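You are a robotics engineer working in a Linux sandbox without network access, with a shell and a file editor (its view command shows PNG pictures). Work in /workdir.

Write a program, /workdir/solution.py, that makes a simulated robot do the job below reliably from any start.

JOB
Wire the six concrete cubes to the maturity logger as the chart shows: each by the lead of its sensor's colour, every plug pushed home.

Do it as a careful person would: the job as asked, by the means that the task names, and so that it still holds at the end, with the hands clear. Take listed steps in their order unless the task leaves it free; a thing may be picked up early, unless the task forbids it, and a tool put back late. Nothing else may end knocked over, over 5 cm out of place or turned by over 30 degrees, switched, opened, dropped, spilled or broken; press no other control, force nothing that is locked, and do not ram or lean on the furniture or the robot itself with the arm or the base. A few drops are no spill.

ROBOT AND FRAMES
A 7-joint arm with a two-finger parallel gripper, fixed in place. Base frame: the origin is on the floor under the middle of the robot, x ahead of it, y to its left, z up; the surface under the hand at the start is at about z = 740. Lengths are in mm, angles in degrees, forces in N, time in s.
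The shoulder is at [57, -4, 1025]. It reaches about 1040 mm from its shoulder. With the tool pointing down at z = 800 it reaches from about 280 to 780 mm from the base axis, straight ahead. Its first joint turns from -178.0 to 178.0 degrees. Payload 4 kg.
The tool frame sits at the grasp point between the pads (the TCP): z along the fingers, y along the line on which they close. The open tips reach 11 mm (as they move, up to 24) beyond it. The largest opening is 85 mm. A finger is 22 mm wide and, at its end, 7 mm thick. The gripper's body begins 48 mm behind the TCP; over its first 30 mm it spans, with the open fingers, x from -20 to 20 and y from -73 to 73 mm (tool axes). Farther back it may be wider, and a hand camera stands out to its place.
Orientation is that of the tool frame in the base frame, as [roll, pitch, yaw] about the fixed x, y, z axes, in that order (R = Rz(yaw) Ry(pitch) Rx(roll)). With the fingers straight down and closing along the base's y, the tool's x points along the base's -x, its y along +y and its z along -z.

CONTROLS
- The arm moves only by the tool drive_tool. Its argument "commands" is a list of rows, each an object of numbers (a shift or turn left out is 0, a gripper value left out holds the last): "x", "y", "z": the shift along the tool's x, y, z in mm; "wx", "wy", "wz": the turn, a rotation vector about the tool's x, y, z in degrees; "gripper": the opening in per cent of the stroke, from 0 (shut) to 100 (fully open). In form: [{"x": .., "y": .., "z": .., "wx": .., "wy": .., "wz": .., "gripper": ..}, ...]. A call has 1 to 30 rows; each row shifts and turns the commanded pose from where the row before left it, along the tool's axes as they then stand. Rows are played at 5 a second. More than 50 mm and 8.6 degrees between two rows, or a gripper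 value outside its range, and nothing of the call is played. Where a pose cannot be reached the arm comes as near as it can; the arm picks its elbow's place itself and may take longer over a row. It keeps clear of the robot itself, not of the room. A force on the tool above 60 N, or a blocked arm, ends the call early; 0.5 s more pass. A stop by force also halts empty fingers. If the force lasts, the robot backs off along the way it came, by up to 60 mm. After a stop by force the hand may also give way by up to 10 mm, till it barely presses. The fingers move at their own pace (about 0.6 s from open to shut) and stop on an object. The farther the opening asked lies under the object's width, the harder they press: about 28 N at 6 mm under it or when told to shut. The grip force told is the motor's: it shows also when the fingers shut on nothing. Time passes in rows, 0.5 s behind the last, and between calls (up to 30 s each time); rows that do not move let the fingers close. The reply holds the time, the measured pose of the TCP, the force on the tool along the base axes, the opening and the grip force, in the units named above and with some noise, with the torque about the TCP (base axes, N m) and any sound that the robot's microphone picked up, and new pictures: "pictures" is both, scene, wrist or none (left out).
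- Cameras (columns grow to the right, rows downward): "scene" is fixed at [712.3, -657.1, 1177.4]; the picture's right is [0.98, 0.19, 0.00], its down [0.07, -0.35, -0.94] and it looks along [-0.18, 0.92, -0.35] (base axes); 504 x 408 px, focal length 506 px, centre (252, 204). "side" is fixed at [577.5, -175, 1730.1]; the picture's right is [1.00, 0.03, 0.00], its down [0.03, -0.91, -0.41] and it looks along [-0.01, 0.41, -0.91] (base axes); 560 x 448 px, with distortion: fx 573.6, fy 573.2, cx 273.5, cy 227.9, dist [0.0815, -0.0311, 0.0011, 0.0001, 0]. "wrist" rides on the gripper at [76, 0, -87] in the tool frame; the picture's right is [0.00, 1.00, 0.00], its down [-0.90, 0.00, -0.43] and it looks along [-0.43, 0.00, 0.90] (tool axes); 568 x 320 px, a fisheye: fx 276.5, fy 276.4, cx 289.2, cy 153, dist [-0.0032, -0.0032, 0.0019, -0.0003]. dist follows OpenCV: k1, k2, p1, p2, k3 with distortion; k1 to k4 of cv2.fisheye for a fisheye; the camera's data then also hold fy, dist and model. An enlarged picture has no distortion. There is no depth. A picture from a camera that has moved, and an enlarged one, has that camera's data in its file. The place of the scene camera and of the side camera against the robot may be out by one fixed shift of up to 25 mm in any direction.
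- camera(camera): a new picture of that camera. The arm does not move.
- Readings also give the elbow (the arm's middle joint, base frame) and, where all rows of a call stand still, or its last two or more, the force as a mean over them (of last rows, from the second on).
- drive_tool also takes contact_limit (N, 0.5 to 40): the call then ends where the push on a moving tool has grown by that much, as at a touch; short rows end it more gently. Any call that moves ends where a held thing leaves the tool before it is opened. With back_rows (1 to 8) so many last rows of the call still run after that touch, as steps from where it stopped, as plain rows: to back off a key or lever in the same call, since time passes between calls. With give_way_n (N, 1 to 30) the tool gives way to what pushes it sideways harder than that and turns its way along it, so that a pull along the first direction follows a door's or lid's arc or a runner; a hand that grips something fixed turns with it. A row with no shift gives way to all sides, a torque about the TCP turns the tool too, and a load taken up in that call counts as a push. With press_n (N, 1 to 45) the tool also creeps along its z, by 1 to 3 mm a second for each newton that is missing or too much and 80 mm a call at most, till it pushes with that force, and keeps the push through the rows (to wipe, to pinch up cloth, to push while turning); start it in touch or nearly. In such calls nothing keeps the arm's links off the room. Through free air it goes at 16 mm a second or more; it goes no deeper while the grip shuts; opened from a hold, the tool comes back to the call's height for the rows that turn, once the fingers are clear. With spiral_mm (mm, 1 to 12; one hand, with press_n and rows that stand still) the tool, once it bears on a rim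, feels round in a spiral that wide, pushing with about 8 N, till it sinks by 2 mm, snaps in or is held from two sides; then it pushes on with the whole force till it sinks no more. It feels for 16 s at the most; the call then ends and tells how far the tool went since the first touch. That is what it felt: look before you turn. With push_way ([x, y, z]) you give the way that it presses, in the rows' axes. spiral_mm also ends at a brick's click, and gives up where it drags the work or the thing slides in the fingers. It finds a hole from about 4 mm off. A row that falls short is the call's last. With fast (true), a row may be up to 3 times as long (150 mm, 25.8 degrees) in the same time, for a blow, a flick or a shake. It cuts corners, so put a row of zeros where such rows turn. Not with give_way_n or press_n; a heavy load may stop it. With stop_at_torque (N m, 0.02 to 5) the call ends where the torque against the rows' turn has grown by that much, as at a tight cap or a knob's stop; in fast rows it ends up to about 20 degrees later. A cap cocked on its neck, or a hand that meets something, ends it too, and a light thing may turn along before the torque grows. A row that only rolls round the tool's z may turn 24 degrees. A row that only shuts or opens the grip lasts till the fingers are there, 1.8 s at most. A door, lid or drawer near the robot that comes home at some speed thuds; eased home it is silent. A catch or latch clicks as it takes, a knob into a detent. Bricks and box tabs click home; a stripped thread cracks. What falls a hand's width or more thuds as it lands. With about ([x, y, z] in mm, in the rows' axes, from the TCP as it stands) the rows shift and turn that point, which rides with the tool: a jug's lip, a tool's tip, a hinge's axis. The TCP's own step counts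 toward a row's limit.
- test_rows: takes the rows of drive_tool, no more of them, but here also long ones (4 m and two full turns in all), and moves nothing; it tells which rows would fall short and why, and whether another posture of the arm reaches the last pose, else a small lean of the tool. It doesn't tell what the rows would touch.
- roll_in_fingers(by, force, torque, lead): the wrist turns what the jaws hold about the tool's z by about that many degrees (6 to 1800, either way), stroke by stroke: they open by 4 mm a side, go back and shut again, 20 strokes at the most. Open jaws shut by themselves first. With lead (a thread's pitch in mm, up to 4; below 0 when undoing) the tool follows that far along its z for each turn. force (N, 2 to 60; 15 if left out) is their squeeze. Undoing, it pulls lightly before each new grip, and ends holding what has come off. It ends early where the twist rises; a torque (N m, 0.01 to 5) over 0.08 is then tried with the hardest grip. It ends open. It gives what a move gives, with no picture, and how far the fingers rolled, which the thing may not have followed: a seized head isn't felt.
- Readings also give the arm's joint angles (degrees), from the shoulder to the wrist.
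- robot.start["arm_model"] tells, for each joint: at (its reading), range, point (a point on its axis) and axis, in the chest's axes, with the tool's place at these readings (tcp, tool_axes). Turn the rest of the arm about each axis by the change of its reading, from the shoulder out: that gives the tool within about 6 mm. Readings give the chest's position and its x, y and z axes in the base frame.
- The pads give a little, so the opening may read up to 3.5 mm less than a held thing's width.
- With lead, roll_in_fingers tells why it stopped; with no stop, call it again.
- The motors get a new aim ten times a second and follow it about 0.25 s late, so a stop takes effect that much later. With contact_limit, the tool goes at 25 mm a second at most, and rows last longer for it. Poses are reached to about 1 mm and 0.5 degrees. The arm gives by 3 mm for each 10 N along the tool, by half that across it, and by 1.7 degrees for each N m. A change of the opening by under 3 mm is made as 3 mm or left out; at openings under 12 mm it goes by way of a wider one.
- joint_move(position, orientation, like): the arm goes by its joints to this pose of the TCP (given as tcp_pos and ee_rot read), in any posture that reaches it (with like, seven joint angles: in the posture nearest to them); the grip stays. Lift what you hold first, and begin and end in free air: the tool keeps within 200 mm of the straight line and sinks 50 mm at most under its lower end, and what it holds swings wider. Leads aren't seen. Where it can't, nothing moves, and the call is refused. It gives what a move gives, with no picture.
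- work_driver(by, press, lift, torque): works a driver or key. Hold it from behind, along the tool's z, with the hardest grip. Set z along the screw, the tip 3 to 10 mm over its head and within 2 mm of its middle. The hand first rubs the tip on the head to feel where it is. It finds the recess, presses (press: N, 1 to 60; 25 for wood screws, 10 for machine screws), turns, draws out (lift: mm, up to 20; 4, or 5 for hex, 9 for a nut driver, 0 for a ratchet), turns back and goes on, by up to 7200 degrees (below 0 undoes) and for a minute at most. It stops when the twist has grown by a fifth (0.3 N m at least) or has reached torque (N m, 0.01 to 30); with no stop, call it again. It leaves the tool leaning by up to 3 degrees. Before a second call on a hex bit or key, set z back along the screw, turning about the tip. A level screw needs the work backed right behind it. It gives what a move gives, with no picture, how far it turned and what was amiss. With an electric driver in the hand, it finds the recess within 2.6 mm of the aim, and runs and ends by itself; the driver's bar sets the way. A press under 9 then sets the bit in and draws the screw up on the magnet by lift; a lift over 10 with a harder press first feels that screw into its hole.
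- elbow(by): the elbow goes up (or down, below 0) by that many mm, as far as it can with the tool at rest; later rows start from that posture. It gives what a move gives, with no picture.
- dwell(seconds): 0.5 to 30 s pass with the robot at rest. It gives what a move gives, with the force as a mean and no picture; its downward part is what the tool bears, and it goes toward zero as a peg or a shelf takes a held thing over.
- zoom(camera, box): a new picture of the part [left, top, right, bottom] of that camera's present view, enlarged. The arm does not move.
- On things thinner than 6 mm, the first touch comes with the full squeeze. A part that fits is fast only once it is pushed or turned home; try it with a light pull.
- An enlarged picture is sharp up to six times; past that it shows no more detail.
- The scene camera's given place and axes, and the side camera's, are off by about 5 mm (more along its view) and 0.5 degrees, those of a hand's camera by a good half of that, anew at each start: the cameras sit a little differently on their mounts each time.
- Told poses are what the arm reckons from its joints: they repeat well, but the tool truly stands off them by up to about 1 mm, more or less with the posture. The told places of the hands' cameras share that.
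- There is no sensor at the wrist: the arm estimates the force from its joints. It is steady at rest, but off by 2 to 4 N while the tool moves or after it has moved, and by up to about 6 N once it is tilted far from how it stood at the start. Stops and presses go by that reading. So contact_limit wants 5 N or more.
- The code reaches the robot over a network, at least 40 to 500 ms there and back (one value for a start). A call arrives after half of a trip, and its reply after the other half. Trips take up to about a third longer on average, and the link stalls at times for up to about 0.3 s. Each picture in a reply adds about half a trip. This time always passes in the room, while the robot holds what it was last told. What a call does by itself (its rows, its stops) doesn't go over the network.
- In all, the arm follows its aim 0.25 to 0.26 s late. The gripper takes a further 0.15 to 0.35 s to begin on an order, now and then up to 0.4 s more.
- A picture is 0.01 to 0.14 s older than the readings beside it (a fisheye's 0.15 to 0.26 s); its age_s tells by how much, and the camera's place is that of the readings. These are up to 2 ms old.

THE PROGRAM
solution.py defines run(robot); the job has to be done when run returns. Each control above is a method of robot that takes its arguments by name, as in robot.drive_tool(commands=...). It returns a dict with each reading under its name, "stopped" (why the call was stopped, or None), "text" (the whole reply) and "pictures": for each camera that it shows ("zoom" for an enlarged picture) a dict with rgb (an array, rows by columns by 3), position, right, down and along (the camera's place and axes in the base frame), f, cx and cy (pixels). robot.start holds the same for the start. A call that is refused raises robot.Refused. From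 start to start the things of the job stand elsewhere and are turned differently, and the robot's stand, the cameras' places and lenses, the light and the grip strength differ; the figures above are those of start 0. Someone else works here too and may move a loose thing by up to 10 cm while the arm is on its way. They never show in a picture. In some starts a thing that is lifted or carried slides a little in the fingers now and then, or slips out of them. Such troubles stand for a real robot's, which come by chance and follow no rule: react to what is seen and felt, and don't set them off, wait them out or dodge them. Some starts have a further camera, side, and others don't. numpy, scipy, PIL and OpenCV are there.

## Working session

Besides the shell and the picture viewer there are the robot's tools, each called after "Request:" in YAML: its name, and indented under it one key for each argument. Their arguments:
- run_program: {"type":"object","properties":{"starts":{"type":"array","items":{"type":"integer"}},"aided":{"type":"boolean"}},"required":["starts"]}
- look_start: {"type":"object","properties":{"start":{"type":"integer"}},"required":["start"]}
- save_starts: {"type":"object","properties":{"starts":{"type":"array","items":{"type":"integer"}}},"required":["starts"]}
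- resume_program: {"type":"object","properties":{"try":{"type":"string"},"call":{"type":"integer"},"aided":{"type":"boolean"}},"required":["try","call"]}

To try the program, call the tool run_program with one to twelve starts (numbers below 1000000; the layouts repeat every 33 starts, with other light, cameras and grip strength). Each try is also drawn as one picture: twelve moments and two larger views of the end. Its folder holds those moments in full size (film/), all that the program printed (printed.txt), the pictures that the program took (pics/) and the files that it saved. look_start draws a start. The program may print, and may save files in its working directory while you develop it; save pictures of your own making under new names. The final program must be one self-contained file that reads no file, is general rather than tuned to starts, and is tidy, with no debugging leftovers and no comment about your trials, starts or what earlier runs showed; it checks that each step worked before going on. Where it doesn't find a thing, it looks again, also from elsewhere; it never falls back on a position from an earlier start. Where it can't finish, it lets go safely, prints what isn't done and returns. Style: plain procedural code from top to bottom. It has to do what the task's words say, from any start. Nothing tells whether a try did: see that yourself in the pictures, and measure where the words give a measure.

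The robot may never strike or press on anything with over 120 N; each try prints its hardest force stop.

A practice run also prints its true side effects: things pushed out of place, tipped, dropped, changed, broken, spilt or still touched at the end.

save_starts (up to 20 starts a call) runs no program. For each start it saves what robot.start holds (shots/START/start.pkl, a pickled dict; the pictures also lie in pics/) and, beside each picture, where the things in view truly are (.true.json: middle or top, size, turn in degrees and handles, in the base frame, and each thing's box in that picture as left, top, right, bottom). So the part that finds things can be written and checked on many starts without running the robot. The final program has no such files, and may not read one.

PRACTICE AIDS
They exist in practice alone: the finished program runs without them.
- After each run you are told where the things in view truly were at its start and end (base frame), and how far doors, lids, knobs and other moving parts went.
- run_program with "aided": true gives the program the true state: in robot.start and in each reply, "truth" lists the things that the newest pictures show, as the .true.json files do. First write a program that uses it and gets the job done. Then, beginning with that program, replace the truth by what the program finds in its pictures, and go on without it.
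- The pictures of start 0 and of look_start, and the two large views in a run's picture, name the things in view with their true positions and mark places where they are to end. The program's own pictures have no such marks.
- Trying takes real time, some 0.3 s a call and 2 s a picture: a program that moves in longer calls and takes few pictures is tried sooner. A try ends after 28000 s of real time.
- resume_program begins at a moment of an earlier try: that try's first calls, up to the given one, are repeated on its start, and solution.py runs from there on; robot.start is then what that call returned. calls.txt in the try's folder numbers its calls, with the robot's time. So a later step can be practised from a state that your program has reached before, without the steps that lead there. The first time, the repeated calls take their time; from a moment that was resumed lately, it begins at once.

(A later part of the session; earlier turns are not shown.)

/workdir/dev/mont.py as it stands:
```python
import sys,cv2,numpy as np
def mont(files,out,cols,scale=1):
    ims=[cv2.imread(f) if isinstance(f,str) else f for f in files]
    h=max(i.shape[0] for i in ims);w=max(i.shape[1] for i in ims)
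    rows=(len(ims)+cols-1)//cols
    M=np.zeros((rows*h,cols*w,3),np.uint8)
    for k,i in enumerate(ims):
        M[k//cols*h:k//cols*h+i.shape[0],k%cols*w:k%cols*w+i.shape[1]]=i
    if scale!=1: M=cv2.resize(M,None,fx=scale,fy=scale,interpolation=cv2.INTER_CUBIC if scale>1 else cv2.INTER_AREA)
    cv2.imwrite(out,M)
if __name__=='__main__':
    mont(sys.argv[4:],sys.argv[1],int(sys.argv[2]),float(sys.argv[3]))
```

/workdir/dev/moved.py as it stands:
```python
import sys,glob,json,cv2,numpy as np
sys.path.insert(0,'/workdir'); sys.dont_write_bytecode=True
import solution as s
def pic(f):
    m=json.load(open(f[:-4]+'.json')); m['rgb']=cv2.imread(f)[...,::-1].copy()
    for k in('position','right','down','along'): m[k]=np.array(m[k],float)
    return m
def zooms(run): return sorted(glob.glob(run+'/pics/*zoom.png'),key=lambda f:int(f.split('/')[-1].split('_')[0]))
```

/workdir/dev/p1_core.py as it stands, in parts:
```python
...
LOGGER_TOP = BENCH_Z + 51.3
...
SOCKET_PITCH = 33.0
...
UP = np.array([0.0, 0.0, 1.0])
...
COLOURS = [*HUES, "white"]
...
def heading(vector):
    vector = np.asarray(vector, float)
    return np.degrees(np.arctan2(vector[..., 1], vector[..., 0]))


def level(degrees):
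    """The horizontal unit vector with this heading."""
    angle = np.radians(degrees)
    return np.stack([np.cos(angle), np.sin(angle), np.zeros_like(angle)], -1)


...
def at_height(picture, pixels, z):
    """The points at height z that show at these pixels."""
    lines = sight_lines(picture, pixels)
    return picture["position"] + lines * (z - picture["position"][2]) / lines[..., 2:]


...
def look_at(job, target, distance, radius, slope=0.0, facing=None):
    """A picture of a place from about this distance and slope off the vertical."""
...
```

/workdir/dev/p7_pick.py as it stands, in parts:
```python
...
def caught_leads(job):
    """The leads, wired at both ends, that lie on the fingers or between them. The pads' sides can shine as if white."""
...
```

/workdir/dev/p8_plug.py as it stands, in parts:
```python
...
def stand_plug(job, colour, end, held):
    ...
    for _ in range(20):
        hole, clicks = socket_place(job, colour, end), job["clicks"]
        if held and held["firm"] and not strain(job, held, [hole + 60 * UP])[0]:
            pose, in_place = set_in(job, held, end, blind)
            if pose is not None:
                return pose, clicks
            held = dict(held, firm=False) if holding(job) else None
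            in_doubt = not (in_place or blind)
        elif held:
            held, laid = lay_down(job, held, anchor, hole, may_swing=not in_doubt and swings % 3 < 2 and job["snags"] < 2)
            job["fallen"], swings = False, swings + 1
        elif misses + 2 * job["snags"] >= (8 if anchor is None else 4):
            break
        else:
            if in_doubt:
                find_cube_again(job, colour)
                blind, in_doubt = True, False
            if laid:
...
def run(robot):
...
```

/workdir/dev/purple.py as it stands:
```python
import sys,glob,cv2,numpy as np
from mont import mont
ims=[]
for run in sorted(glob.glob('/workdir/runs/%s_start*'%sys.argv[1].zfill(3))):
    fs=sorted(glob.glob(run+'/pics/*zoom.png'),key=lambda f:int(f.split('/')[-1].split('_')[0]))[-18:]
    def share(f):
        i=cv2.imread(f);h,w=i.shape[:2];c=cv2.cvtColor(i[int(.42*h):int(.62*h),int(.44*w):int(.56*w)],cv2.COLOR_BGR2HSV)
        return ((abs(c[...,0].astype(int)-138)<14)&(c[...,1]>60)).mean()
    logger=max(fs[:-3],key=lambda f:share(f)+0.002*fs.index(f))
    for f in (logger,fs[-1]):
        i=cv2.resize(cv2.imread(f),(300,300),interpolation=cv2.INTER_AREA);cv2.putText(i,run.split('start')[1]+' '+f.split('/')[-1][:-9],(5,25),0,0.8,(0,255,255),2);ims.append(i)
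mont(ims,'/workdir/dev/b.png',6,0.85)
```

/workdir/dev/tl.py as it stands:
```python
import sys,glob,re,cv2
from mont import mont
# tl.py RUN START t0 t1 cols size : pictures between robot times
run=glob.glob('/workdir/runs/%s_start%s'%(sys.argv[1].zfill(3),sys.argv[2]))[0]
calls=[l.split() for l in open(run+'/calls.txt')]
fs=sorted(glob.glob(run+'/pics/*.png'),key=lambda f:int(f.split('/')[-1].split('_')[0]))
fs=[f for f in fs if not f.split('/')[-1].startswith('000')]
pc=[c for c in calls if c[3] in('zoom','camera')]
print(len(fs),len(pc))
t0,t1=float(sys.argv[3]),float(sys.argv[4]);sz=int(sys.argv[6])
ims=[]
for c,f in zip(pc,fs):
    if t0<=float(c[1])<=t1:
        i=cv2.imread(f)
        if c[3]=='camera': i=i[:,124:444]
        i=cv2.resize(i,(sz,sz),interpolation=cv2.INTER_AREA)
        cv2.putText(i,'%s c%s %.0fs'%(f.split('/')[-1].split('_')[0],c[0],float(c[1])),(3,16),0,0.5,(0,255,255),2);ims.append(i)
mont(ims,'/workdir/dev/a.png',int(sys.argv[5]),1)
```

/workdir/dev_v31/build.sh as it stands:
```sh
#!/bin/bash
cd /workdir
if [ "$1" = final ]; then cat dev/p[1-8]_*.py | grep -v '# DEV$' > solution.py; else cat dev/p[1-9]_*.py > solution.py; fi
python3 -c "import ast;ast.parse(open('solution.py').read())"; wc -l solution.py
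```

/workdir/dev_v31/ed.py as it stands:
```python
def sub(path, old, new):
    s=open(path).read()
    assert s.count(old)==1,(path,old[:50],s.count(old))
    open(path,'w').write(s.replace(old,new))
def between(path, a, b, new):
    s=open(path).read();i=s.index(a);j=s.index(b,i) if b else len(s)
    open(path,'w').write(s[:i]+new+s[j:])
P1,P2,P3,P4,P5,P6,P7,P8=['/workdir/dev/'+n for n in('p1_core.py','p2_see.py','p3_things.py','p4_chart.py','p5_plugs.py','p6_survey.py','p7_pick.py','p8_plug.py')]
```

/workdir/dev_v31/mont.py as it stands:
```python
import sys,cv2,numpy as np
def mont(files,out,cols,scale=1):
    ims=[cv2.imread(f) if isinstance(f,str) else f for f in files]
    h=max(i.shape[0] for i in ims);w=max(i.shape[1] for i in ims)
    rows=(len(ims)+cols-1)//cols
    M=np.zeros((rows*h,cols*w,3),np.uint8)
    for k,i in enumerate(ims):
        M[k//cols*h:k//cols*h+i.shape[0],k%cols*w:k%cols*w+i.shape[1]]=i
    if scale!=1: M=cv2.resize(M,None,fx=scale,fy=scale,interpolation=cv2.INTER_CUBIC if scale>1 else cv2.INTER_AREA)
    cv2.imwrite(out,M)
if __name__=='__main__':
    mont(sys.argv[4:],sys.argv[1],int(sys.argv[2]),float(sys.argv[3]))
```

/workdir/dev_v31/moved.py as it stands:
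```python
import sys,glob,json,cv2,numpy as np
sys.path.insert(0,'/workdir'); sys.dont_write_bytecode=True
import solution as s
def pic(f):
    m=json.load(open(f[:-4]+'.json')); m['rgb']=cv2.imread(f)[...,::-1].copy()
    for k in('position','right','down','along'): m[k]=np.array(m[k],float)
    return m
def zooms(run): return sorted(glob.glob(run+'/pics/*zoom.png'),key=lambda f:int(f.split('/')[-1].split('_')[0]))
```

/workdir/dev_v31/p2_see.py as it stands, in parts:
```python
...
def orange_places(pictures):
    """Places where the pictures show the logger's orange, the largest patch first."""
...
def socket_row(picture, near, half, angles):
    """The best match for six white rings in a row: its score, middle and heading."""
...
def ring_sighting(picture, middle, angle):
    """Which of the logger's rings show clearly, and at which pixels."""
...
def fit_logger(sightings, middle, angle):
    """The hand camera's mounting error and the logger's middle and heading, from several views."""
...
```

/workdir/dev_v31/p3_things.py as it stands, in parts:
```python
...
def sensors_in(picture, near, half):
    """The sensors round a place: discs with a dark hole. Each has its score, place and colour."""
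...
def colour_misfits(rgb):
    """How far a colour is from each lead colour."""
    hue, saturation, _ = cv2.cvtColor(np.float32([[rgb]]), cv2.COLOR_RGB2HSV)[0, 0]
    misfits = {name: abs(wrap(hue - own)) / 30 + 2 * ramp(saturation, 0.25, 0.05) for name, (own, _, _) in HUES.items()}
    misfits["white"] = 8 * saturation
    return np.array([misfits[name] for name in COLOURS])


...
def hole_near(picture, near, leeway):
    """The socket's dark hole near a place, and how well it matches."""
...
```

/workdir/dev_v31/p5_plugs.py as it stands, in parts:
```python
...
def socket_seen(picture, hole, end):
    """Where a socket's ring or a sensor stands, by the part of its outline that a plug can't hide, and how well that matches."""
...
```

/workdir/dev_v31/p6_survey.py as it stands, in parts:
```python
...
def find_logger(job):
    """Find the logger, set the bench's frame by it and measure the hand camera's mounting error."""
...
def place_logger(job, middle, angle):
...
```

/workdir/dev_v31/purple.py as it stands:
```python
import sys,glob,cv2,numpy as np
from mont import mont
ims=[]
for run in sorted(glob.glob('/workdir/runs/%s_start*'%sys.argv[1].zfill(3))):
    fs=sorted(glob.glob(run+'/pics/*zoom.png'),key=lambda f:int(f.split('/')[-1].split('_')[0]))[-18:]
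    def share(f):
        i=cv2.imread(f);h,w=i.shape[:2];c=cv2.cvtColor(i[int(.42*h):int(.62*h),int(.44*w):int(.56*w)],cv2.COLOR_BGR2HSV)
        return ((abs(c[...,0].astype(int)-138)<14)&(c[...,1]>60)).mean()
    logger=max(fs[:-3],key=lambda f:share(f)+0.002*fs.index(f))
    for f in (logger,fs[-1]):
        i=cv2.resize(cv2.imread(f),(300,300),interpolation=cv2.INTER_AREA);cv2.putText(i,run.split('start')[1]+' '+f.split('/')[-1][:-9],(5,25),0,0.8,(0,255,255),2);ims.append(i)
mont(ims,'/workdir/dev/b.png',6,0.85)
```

View /workdir/dev/a.png

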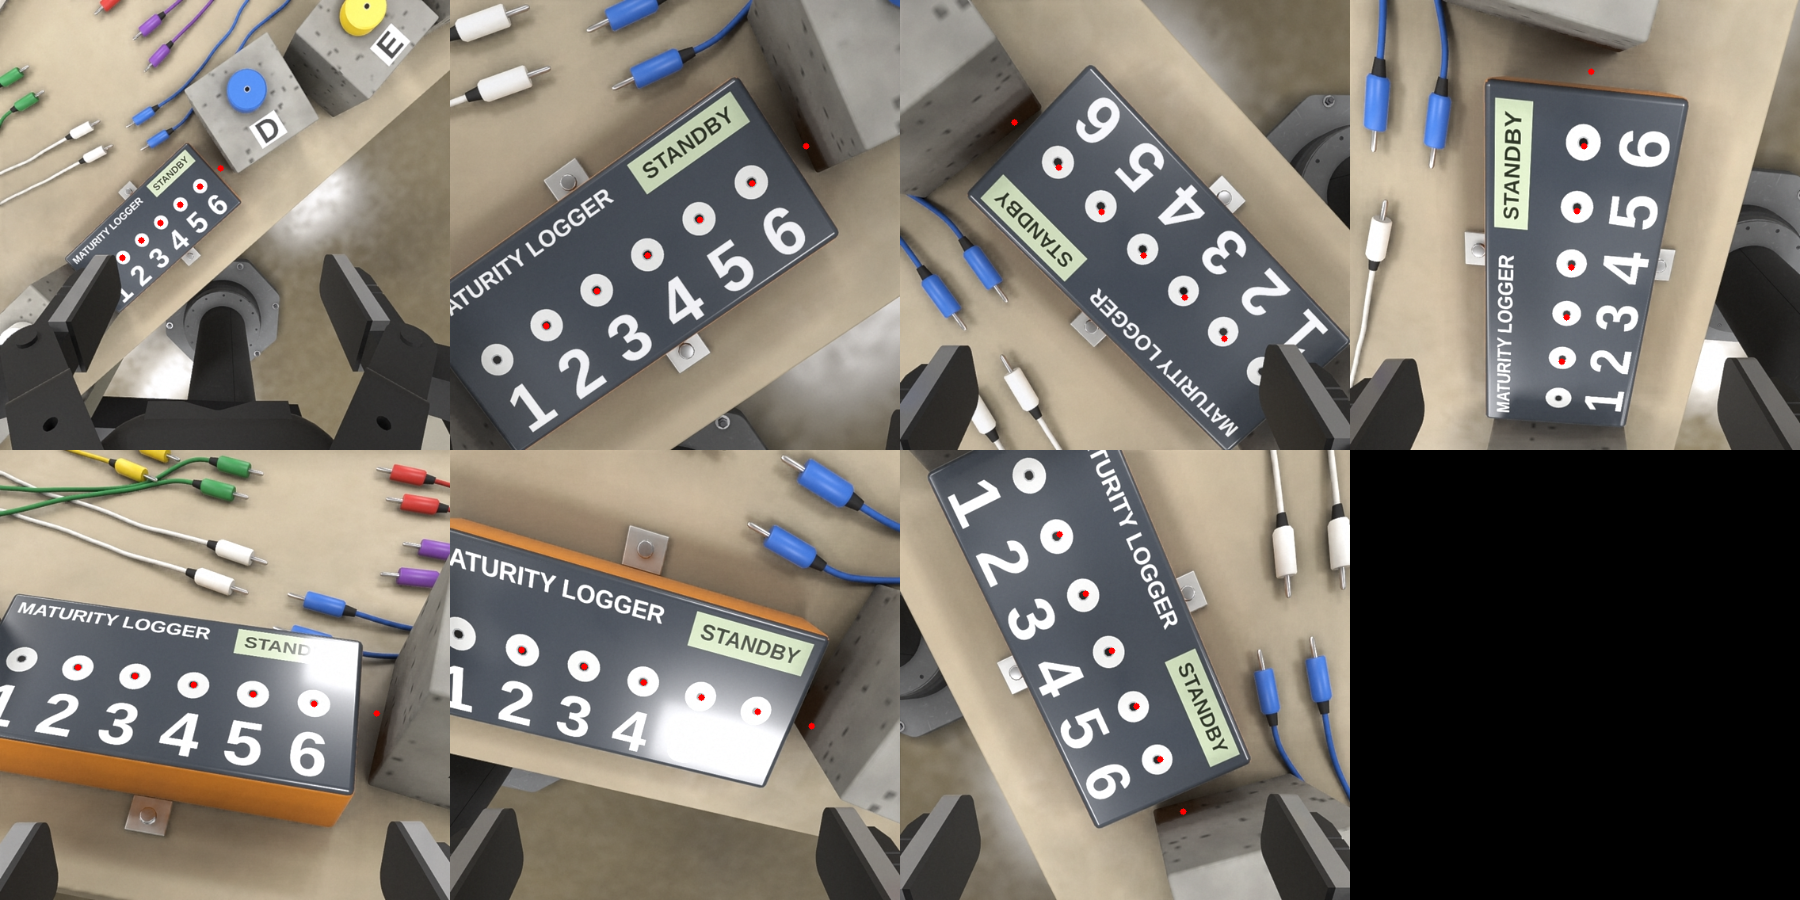

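```bash
cd /workdir; nproc; for r in runs/035_* runs/034_*; do echo $r $(wc -l < $r/calls.txt) $(stat -c %y $r/solution.py | cut -c12-19) $(stat -c %y $r/pics/000_wrist.png | cut -c12-19) $(stat -c %y $r/calls.txt | cut -c12-19) $(stat -c %y $r/film.png | cut -c12-19); done; cat runs/035_start341/pics/1245_zoom.json; cat dev/ed.py; grep -n "def find_logger" -A28 dev/p6_survey.py; grep -n "caught" dev/p*.py
```

```text
2
runs/035_start330 947 02:00:16 00:00:00 00:00:00 00:00:00
runs/035_start332 767 02:00:16 00:00:00 00:00:00 00:00:00
runs/035_start335 932 02:00:16 00:00:00 00:00:00 00:00:00
runs/035_start338 858 02:00:41 00:00:00 00:00:00 00:00:00
runs/035_start341 2155 02:00:59 00:00:00 00:00:00 00:00:00
runs/035_start344 853 02:00:16 00:00:00 00:00:00 00:00:00
runs/035_start347 2218 02:01:04 00:00:00 00:00:00 00:00:00
runs/035_start350 987 02:00:41 00:00:00 00:00:00 00:00:00
runs/035_start353 1012 02:00:39 00:00:00 00:00:00 00:00:00
runs/035_start356 2089 02:01:05 00:00:00 00:00:00 00:00:00
runs/035_start359 1060 02:00:41 00:00:00 00:00:00 00:00:00
runs/035_start362 867 02:01:04 00:00:00 00:00:00 00:00:00
runs/034_start250 952 23:55:41 00:00:00 00:00:00 00:00:00
runs/034_start251 1037 23:54:59 00:00:00 00:00:00 00:00:00
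runs/034_start253 1057 23:54:59 00:00:00 00:00:00 00:00:00
runs/034_start255 1118 23:55:40 00:00:00 00:00:00 00:00:00
runs/034_start258 842 23:55:17 00:00:00 00:00:00 00:00:00
runs/034_start259 877 23:55:19 00:00:00 00:00:00 00:00:00
runs/034_start260 812 23:54:59 00:00:00 00:00:00 00:00:00
runs/034_start261 1209 23:54:59 00:00:00 00:00:00 00:00:00
runs/034_start263 952 23:55:19 00:00:00 00:00:00 00:00:00
runs/034_start268 1653 23:55:39 00:00:00 00:00:00 00:00:00
runs/034_start287 1257 23:55:18 00:00:00 00:00:00 00:00:00
runs/034_start301 929 23:55:36 00:00:00 00:00:00 00:00:00
{"position": [437.1, -160.5, 903.8], "right": [-0.9656, 0.2601, 0.0024], "down": [0.2359, 0.8721, 0.4287], "along": [0.1094, 0.4145, -0.9035], "f": 613.0, "cx": 629.8, "cy": 15.5, "age_s": 0.22}def sub(path, old, new):
    s=open(path).read()
    assert s.count(old)==1,(path,old[:50],s.count(old))
    open(path,'w').write(s.replace(old,new))
def between(path, a, b, new):
    s=open(path).read();i=s.index(a);j=s.index(b,i) if b else len(s)
    open(path,'w').write(s[:i]+new+s[j:])
P1,P2,P3,P4,P5,P6,P7,P8=['/workdir/dev/'+n for n in('p1_core.py','p2_see.py','p3_things.py','p4_chart.py','p5_plugs.py','p6_survey.py','p7_pick.py','p8_plug.py')]
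5:def find_logger(job):
6-    """Find the logger, set the bench's frame by it and measure the hand camera's mounting error."""
7-    around = [520 * level(way) + UP * LOGGER_TOP for way in (0.0, 35.0, -35.0, 70.0, -70.0)]
8-    for place in orange_places(job["robot"].start["pictures"].values())[:3] + around:
9-        place = place + 50 * level(heading(place))
10-        score, middle, angle = socket_row(look_at(job, place, 380, 300), place, 260, np.arange(0, 180, 1.5))
11-        if score > 0.7:
12-            break
13-    else:
14-        return False
15-    if level(angle + 90) @ (middle - job["arm"]["shoulder"]) < 0:
16-        angle += 180
17-    place_logger(job, middle, angle)
18-    bearing = heading(middle - job["arm"]["shoulder"])
19-    views = ((0, 0, 330), (-100, 0, 230), (-50, -20, 240), (0, 35, 260), (50, -20, 240), (100, 0, 230))
20-    sightings = [ring_sighting(look_at(job, middle, distance, 110, slope, bearing + turn), middle, angle)
21-                 for turn, slope, distance in views]
22-    job["camera error"], middle, angle = fit_logger(sightings, middle, angle)
23-    place_logger(job, middle, angle)
24-    log(job, "logger", score, middle, angle, job["camera error"], [len(s[1]) for s in sightings], to_bench(job, job["arm"]["shoulder"]))  # DEV
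25-    return True
26-
27-
28-def place_logger(job, middle, angle):
29-    job.update(origin=middle * [1, 1, 0], angle=angle, bench=np.c_[level(angle), level(angle + 90), UP])
30-    job["obstacles"].update(logger=bench_block(job, [-106, -50, BENCH_Z], [106, 50, LOGGER_TOP]),
31-                            feet=bench_block(job, [-12, -70, BENCH_Z], [12, 70, BENCH_Z + 7]),
32-                            wall=bench_block(job, [-900, -900, 0], [-610, 900, 2000]))
33-    job["walls"] = [POST, job["obstacles"]["wall"]]
dev/p7_pick.py:337:    return dict(held, caught=caught_leads(job)) if holding(job) else None
dev/p7_pick.py:340:def caught_leads(job):
dev/p7_pick.py:349:    log(job, " caught", {c: int(shown[c].sum()) for c in wired if shown[c].sum() > 15})  # DEV
dev/p7_pick.py:354:    """By how much the leads caught up with a held plug would fall short, and so drag their cubes, if it were carried to places."""
dev/p7_pick.py:356:    for colour in held["caught"]:
dev/p7_pick.py:409:    may_swing = may_swing and held["alone"] and not held["caught"] and held["pin"][0] > 0
dev/p8_plug.py:237:            return dict(held, middle=held["middle"] + grip["slide"] * held["pin"], firm=False, alone=True, caught=caught_leads(job))
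dev/p8_plug.py:288:    A plug that stays high, as it does with a lead caught under it, is drawn out and put in anew.
dev/p8_plug.py:310:    """Put both plugs of a lead in. Where the second is out of reach or caught, the lead is unplugged, lifted free and put in anew."""
dev/p8_plug.py:322:        if held and not held["caught"]:
```

```bash
cd /workdir/dev; export PYTHONDONTWRITEBYTECODE=1; python3 tl.py 35 347 1500 3000 11 165
```

```text
290 290
```

View /workdir/dev/a.png

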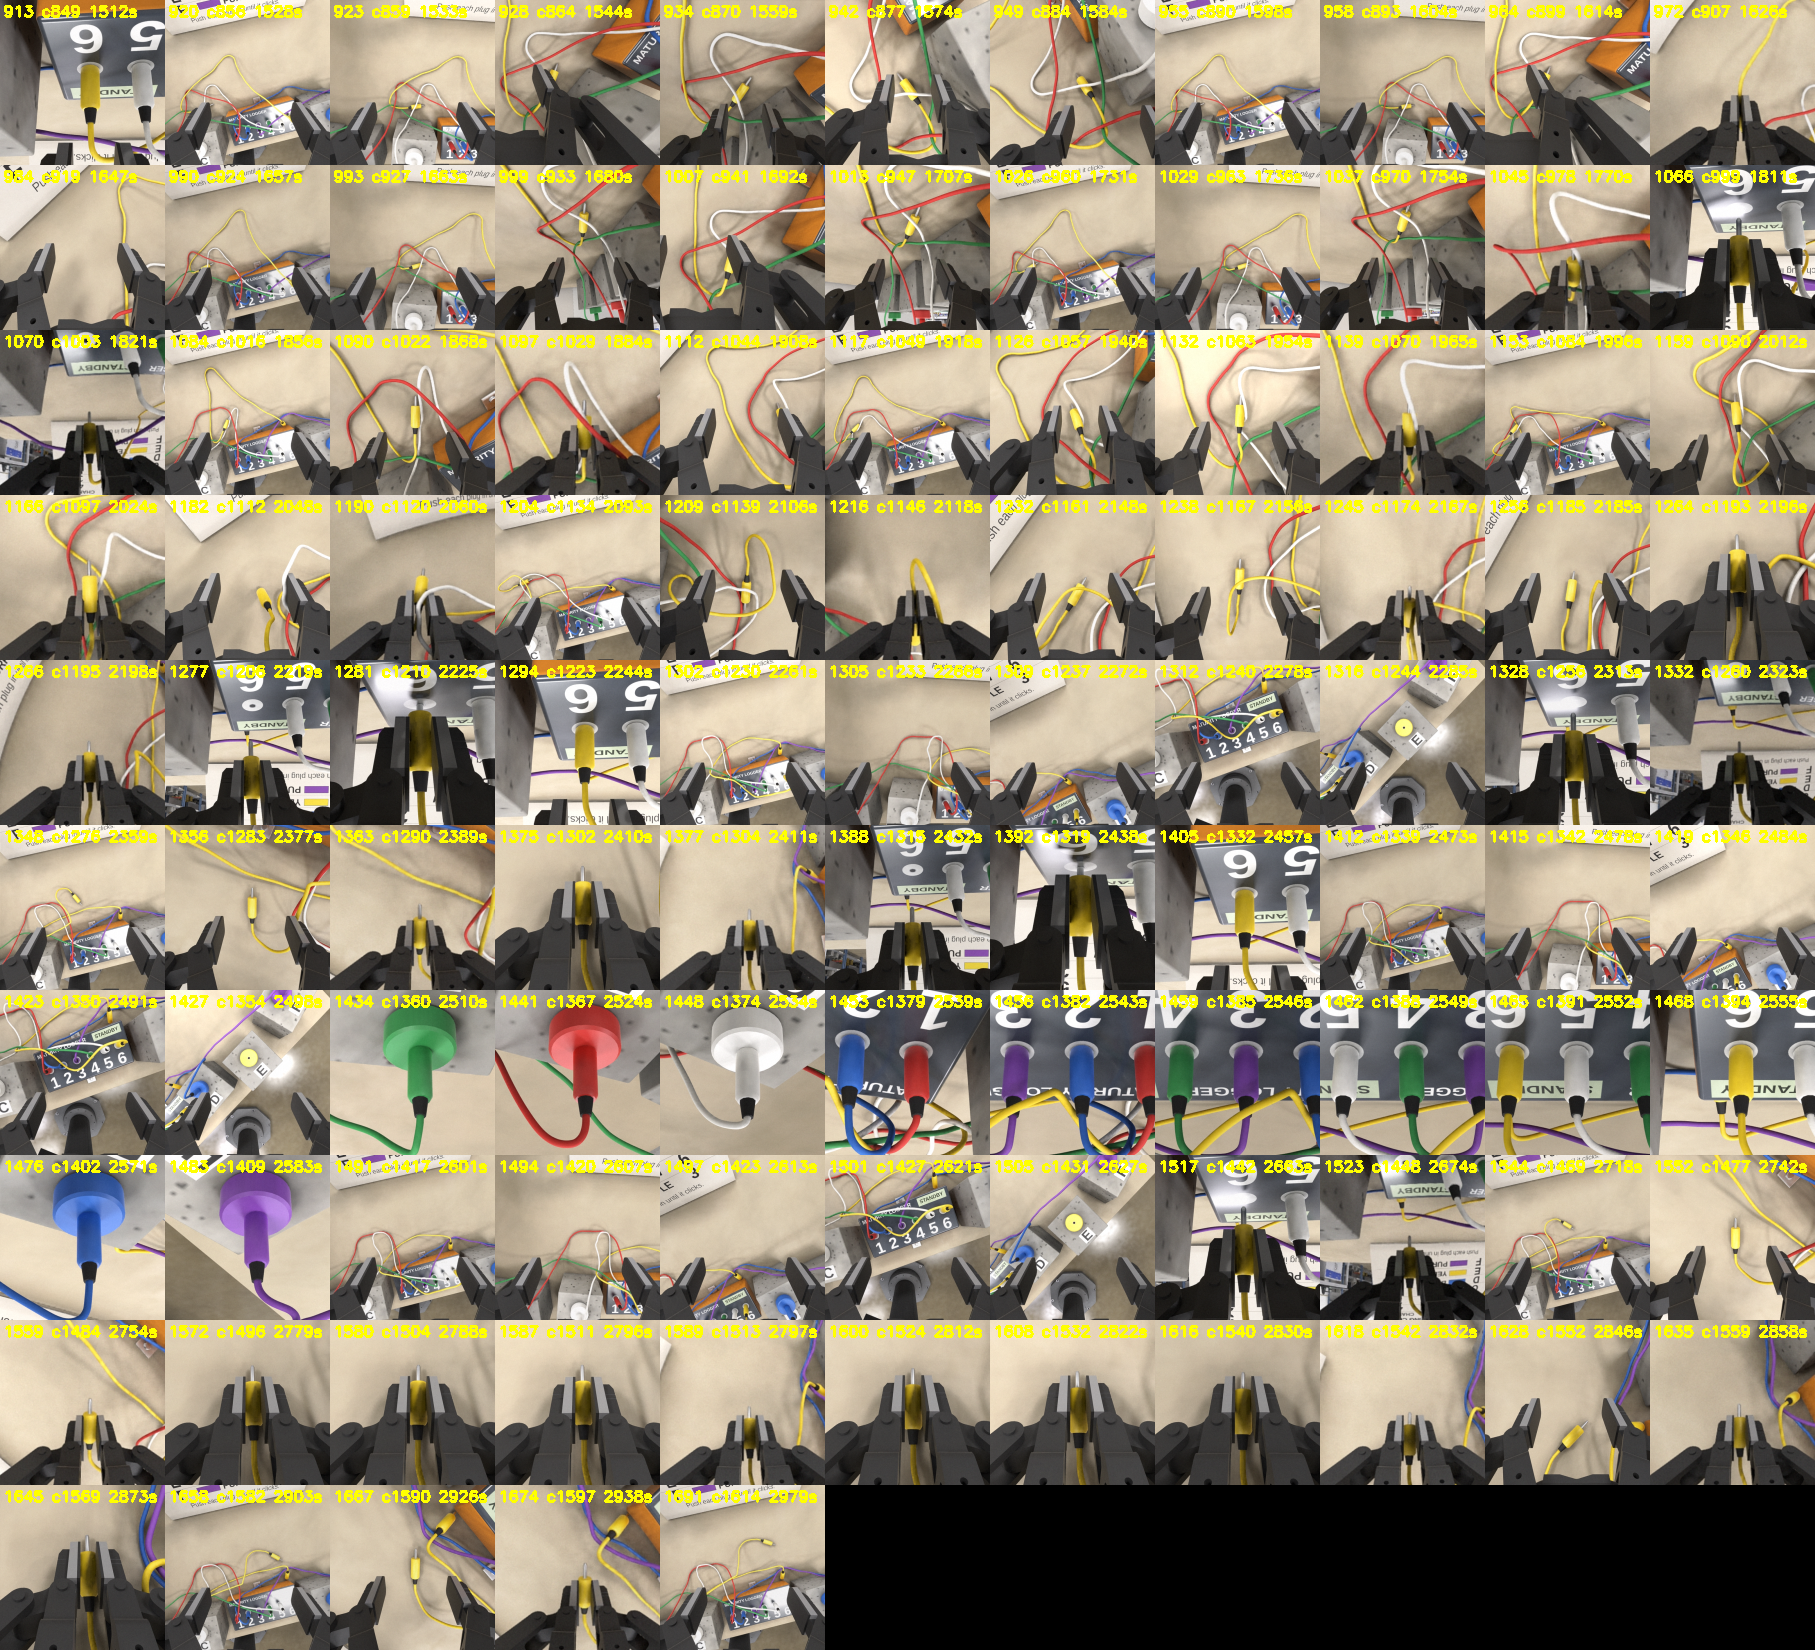

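```bash
cd /workdir/dev; export PYTHONDONTWRITEBYTECODE=1; cp -r /workdir/dev /workdir/dev_v35 2>/dev/null; cat > e36.py <<'E'
from ed import *
between(P6,'def find_logger(job):','def place_logger','''def find_logger(job):
    """Find the logger and set the bench's frame by it."""
    around = [520 * level(way) + UP * LOGGER_TOP for way in (0.0, 35.0, -35.0, 70.0, -70.0)]
    for place in orange_places(job["robot"].start["pictures"].values())[:3] + around:
        place = place + 50 * level(heading(place))
        score, middle, angle = socket_row(look_at(job, place, 380, 300), place, 260, np.arange(0, 180, 1.5))
        if score > 0.7 and measure_logger(job, middle, angle):
            return True
    return False


def measure_logger(job, middle, angle):
    """Measure the row of sockets and the hand camera's mounting error from several sides. True if all six rings showed.

    A finger can hide an end of the row in the first view, so the row is also tried shifted by whole sockets.
    """
    if level(angle + 90) @ (middle - job["arm"]["shoulder"]) < 0:
        angle += 180
    place_logger(job, middle, angle)
    bearing = heading(middle - job["arm"]["shoulder"])
    views = ((0, 0, 330), (-100, 0, 230), (-50, -20, 240), (0, 35, 260), (50, -20, 240), (100, 0, 230))
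    pictures = [look_at(job, middle, distance, 110, slope, bearing + turn) for turn, slope, distance in views]
    for shift in (0, -1, 1, -2, 2):
        guess = middle + shift * SOCKET_PITCH * level(angle)
        sightings = [ring_sighting(picture, guess, angle) for picture in pictures]
        if all(sum(ring in clear for _, clear, _ in sightings) >= 2 for ring in range(6)):
            job["camera error"], middle, angle = fit_logger(sightings, guess, angle)
            place_logger(job, middle, angle)
            log(job, "logger", shift, middle, angle, job["camera error"], [len(s[1]) for s in sightings])  # DEV
            return True
    return False


''')
sub(P8,'firm=False, alone=True, caught=caught_leads(job))','firm=False, alone=True, caught=[])')
sub(P8,'        if held and not held["caught"]:\n','        if held:\n')
E
python3 e36.py; bash build.sh final; python3 unused.py 2>/dev/null || (cd ..; python3 dev/unused.py)
cat > lg2.py <<'E'
import sys,glob,numpy as np,os
from multiprocessing import Pool
from moved import pic,zooms,s
def one(run):
    try:
        ps=[pic(f) for f in zooms(run)[:7]]
        st=[pic(f) for f in glob.glob(run+'/pics/000_*.png')]
        pl=(s.orange_places(st)[:3]+[520*s.level(0.)+s.UP*s.LOGGER_TOP])[0]; place=pl+50*s.level(s.heading(pl))
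        sc,mid,ang=s.socket_row(ps[0],place,260,np.arange(0,180,1.5))
        if sc<0.7: return run[-13:],'first view',round(float(sc),2)
        out=[]
        for shift in (0,-1,1):
            g=mid+shift*33*s.level(ang); si=[s.ring_sighting(p,g,ang) for p in ps[1:]]
            out.append(''.join(str(sum(k in c for _,c,_ in si)) for k in range(6)))
            if min(out[-1])>='2': fit=s.fit_logger(si,g,ang); res=(shift,np.round(fit[1][:2],1).tolist())
        return run[-13:],round(float(sc),2),out,res
    except Exception as e: return run[-13:],'ERR',repr(e)
runs=sorted(sum([glob.glob('/workdir/runs/%s_start*'%r) for r in sys.argv[1:]],[]))
with Pool(2) as p:
    for r in p.imap(one,runs): print(*r,flush=True)
E
time OMP_NUM_THREADS=1 python3 lg2.py 035 034 031 030 029
```

```text
1879 solution.py
func run
undefined set()
longest 135 0
s/029_start59 0.97 ['666666', '066666', '666660'] (0, [371.5, -220.4])
s/029_start91 0.97 ['666666', '066666', '666660'] (0, [487.8, 176.9])
/030_start101 0.98 ['666666', '066666', '666660'] (0, [370.0, -219.8])
/030_start102 0.95 ['566666', '056666', '666660'] (0, [523.2, 71.4])
/030_start105 0.98 ['666666', '066666', '666660'] (0, [487.9, 107.2])
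/030_start107 0.98 ['666666', '066665', '666550'] (0, [524.0, 71.3])
/030_start108 0.98 ['656666', '045446', '544660'] (0, [523.0, 70.8])
/030_start110 0.91 ['666666', '066666', '666660'] (0, [488.1, 107.3])
/030_start120 0.97 ['666666', '066666', '666660'] (0, [558.1, 105.6])
/030_start122 0.97 ['666666', '066666', '666660'] (0, [451.8, 140.4])
/030_start124 0.99 ['666666', '066666', '666660'] (0, [488.8, 176.8])
/030_start130 0.98 ['666666', '066666', '666660'] (0, [487.1, 107.0])
s/030_start92 0.98 ['666666', '066666', '666660'] (0, [370.4, -220.0])
s/030_start99 0.98 ['666666', '066666', '666660'] (0, [522.9, 71.4])
/031_start232 0.98 ['666666', '055566', '556660'] (0, [487.0, 248.0])
/031_start235 0.98 ['666666', '066666', '666660'] (0, [369.8, -369.5])
/031_start236 0.98 ['666666', '066666', '666660'] (0, [320.6, -369.4])
/031_start238 0.98 ['666666', '066666', '666660'] (0, [320.0, -219.4])
/031_start241 0.97 ['666666', '066666', '666660'] (0, [486.9, 177.1])
/031_start243 0.98 ['666666', '056666', '666660'] (0, [319.2, -320.2])
/031_start244 0.99 ['666666', '066666', '666660'] (0, [320.3, -221.5])
/031_start245 0.99 ['666666', '066666', '666660'] (0, [371.2, -220.9])
/031_start246 0.98 ['666666', '055555', '666660'] (0, [370.1, -371.2])
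/031_start247 0.98 ['666666', '066666', '666660'] (0, [522.4, 141.3])
/031_start248 0.98 ['666666', '066666', '666660'] (0, [522.5, 212.5])
/031_start249 0.97 ['666666', '066666', '666660'] (0, [523.7, 212.7])
/034_start250 0.98 ['666666', '066666', '666660'] (0, [319.7, 370.2])
/034_start251 0.96 ['666666', '066666', '666660'] (0, [523.8, 70.9])
/034_start253 0.98 ['666666', '066666', '666660'] (0, [369.2, -271.4])
/034_start255 0.98 ['656666', '065666', '566660'] (0, [370.3, -219.6])
/034_start258 0.98 ['666666', '066666', '666660'] (0, [370.0, -320.6])
/034_start259 0.98 ['666666', '066666', '666660'] (0, [452.0, 212.7])
/034_start260 0.98 ['666666', '066666', '666660'] (0, [319.8, -270.4])
/034_start261 0.98 ['666666', '066666', '666660'] (0, [522.8, 71.2])
/034_start263 0.98 ['666666', '066666', '666660'] (0, [559.1, 106.3])
/034_start268 0.98 ['666666', '056666', '666660'] (0, [369.4, -370.0])
/034_start287 0.98 ['666666', '066666', '666660'] (0, [452.4, 142.2])
/034_start301 0.99 ['666666', '066666', '666660'] (0, [370.0, -371.1])
/035_start330 0.98 ['666666', '066666', '666660'] (0, [522.7, 71.0])
/035_start332 0.93 ['666666', '066666', '666660'] (0, [369.8, -219.7])
/035_start335 0.98 ['666666', '066666', '666660'] (0, [320.3, -370.2])
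/035_start338 0.98 ['666666', '066666', '666660'] (0, [522.5, 70.8])
/035_start341 0.81 ['066666', '006666', '666665'] (1, [487.9, 105.8])
/035_start344 0.97 ['656666', '053444', '455550'] (0, [369.6, -219.5])
/035_start347 0.98 ['666666', '055555', '555550'] (0, [523.5, 212.0])
/035_start350 0.98 ['666666', '144555', '455550'] (0, [522.9, 70.6])
/035_start353 0.97 ['666666', '066666', '666660'] (0, [452.4, 142.4])
/035_start356 0.98 ['666666', '066666', '666660'] (0, [370.2, -220.8])
/035_start359 0.96 ['556666', '045556', '566660'] (0, [320.7, -270.5])
/035_start362 0.96 ['555666', '055566', '556660'] (0, [557.9, 106.3])
real	0m46.867s
user	1m23.096s
sys	0m1.359s
```

```bash
cd /workdir/dev; export PYTHONDONTWRITEBYTECODE=1; python3 - <<'E'
from ed import *
sub(P6,'for _, clear, _ in sightings) >= 2 for','for _, clear, _ in sightings) >= 3 for')
E
bash build.sh final
cat > cs.py <<'E'
import sys,glob,numpy as np
from multiprocessing import Pool
from moved import pic,zooms,s
# cube shifts: sensor places in the survey against the places at which the last inspection pictures were aimed and found them
def one(run):
    fs=zooms(run); first={}
    for f in fs[7:10]:
        p=pic(f); near=s.at_height(p,np.array(p['rgb'].shape[1::-1])/2,s.SENSOR_TOP)
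        if not np.isfinite(near).all() or np.linalg.norm(near-p['position'])>700: continue
        for x in s.sensors_in(p,near,240):
            if x['score']>0.55 and s.hole_near(p,x['place'],4)[1]>0.8: first.setdefault(s.COLOURS[s.colour_misfits(x['rgb']).argmin()],x['place'])
    out={}
    for f in fs[-18:][::-1]:
        p=pic(f); h,w=p['rgb'].shape[:2]; aim=s.at_height(p,np.array([w/2,h/2]),s.SENSOR_TOP+18)-18*s.UP
        c=min(first,key=lambda c:np.linalg.norm(first[c]-aim))
        if np.linalg.norm(first[c]-aim)<70 and c not in out:
            at,m=s.socket_seen(p,aim,'sensor')
            if m>0.45: out[c]=round(np.linalg.norm(at-first[c]))
    return run[-13:],{c:(out.get(c),np.round(first[c][:2]).astype(int).tolist()) for c in s.COLOURS if c in first}
with Pool(2) as p:
    for r in p.imap(one,sorted(glob.glob('/workdir/runs/%s_start*'%sys.argv[1]))): print(*r,flush=True)
E
OMP_NUM_THREADS=1 python3 cs.py 035; python3 purple.py 35
```

```text
1879 solution.py
/035_start330 {'red': (1, [307, 302]), 'yellow': (1, [737, -169]), 'green': (2, [237, 403]), 'blue': (1, [668, -55]), 'purple': (1, [861, -220]), 'white': (1, [427, 243])}
/035_start332 {'red': (15, [399, 101]), 'yellow': (7, [358, -536]), 'green': (15, [381, 234]), 'blue': (None, [358, -408]), 'purple': (None, [389, -661]), 'white': (8, [380, -38])}
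/035_start335 {'red': (7, [339, -55]), 'yellow': (8, [339, -685]), 'green': (7, [330, 71]), 'blue': (9, [359, -551]), 'purple': (9, [328, -822]), 'white': (8, [337, -189])}
/035_start338 {'red': (2, [301, 289]), 'yellow': (2, [741, -133]), 'green': (2, [205, 381]), 'blue': (1, [632, -72]), 'purple': (2, [809, -245]), 'white': (4, [406, 220])}
/035_start341 {'red': (3, [266, 324]), 'yellow': (None, [721, -102]), 'green': (4, [185, 419]), 'blue': (9, [643, 2]), 'purple': (6, [809, -205]), 'white': (7, [369, 238])}
/035_start344 {'red': (12, [376, 96]), 'yellow': (11, [355, -532]), 'green': (12, [390, 229]), 'blue': (11, [352, -395]), 'purple': (15, [372, -650]), 'white': (14, [355, -33])}
/035_start347 {'red': (11, [290, 422]), 'yellow': (11, [721, -30]), 'green': (12, [211, 517]), 'blue': (9, [654, 85]), 'purple': (9, [848, -103]), 'white': (8, [400, 340])}
/035_start350 {'red': (10, [322, 300]), 'yellow': (10, [771, -138]), 'green': (13, [202, 355]), 'blue': (12, [642, -85]), 'purple': (None, [819, -264]), 'white': (11, [422, 229])}
/035_start353 {'red': (7, [211, 345]), 'yellow': (4, [684, -83]), 'green': (5, [142, 462]), 'blue': (4, [571, -10]), 'purple': (3, [745, -185]), 'white': (5, [329, 273])}
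/035_start356 {'red': (8, [382, 90]), 'yellow': (6, [366, -536]), 'green': (11, [379, 222]), 'blue': (13, [381, -406]), 'purple': (None, [401, -661]), 'white': (9, [365, -34])}
/035_start359 {'red': (12, [347, 52]), 'yellow': (13, [311, -585]), 'green': (12, [335, 176]), 'blue': (11, [341, -465]), 'purple': (13, [334, -707]), 'white': (15, [319, -85])}
/035_start362 {'red': (3, [362, 353]), 'yellow': (2, [788, -107]), 'green': (2, [259, 436]), 'blue': (3, [713, -13]), 'purple': (3, [887, -194]), 'white': (2, [412, 217])}
```

View /workdir/dev/b.png

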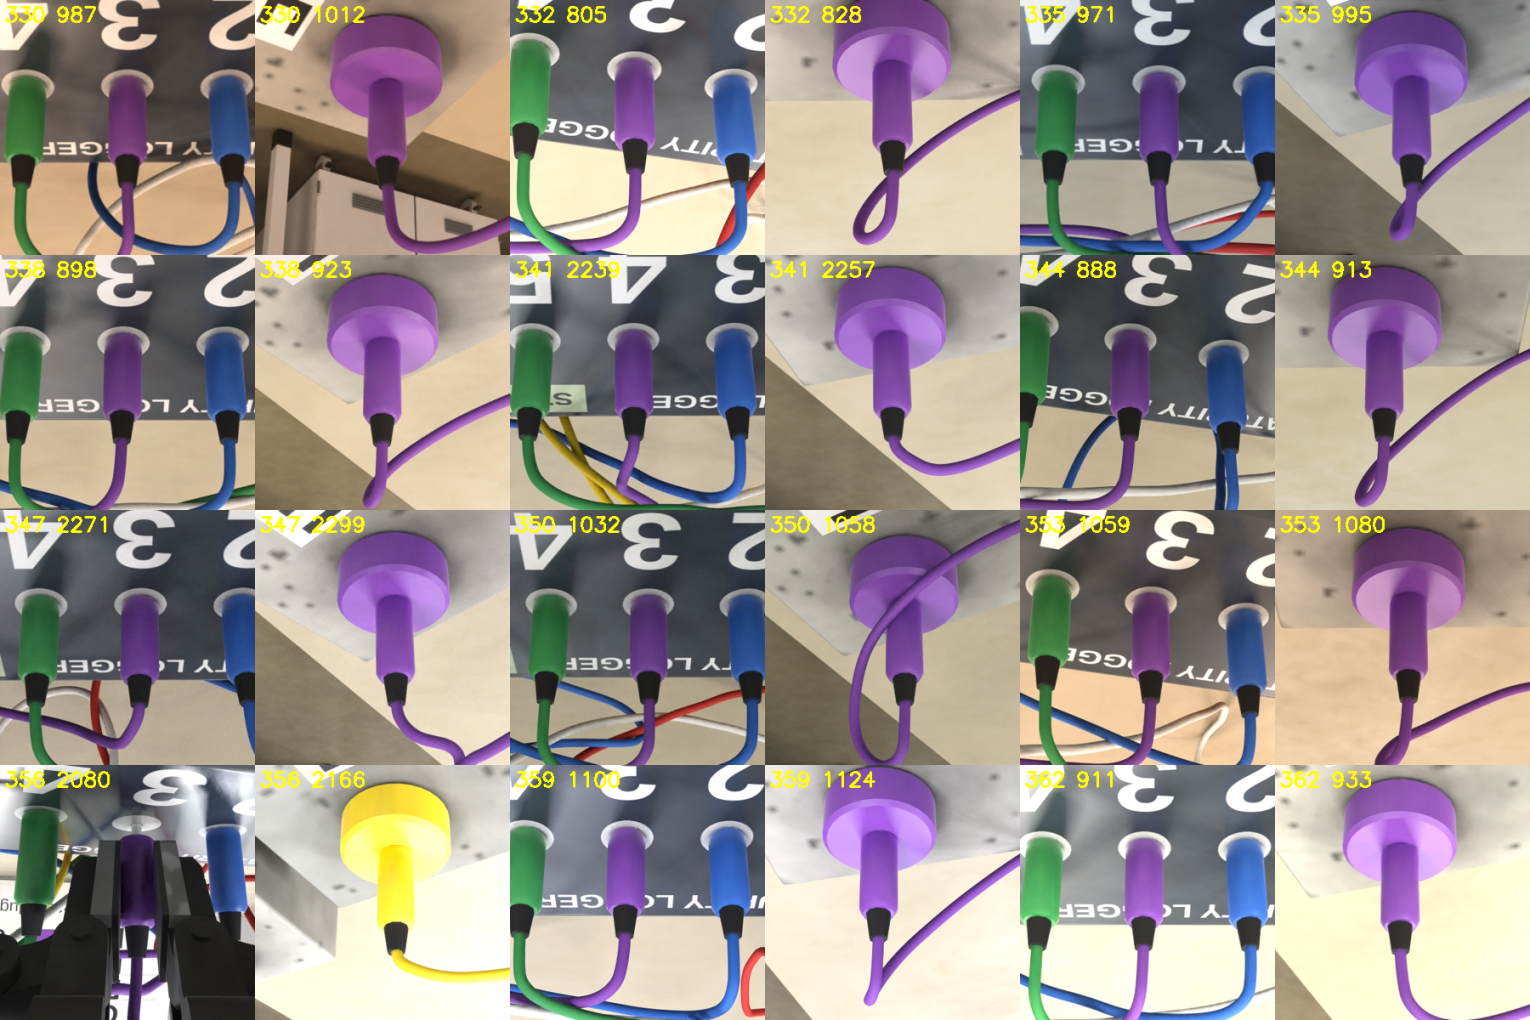

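```bash
cd /workdir; cp solution.py old/final3.py; rm -rf __pycache__ dev/__pycache__; python3 -B dev/unused.py; diff old/final2.py solution.py; md5sum solution.py
```

```text
func run
undefined set()
longest 135 0
944c944
<     """Find the logger, set the bench's frame by it and measure the hand camera's mounting error."""
---
>     """Find the logger and set the bench's frame by it."""
949,952c949,958
<         if score > 0.7:
<             break
<     else:
<         return False
---
>         if score > 0.7 and measure_logger(job, middle, angle):
>             return True
>     return False
> 
> 
> def measure_logger(job, middle, angle):
>     """Measure the row of sockets and the hand camera's mounting error from several sides. True if all six rings showed.
> 
>     A finger can hide an end of the row in the first view, so the row is also tried shifted by whole sockets.
>     """
958,962c964,972
<     sightings = [ring_sighting(look_at(job, middle, distance, 110, slope, bearing + turn), middle, angle)
<                  for turn, slope, distance in views]
<     job["camera error"], middle, angle = fit_logger(sightings, middle, angle)
<     place_logger(job, middle, angle)
<     return True
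---
>     pictures = [look_at(job, middle, distance, 110, slope, bearing + turn) for turn, slope, distance in views]
>     for shift in (0, -1, 1, -2, 2):
>         guess = middle + shift * SOCKET_PITCH * level(angle)
>         sightings = [ring_sighting(picture, guess, angle) for picture in pictures]
>         if all(sum(ring in clear for _, clear, _ in sightings) >= 3 for ring in range(6)):
>             job["camera error"], middle, angle = fit_logger(sightings, guess, angle)
>             place_logger(job, middle, angle)
>             return True
>     return False
1697c1707
<             return dict(held, middle=held["middle"] + grip["slide"] * held["pin"], firm=False, alone=True, caught=caught_leads(job))
---
>             return dict(held, middle=held["middle"] + grip["slide"] * held["pin"], firm=False, alone=True, caught=[])
1780c1790
<         if held and not held["caught"]:
---
>         if held:
82fc57ae546d5ea5e5eab52ae6af1aa6  solution.py
```

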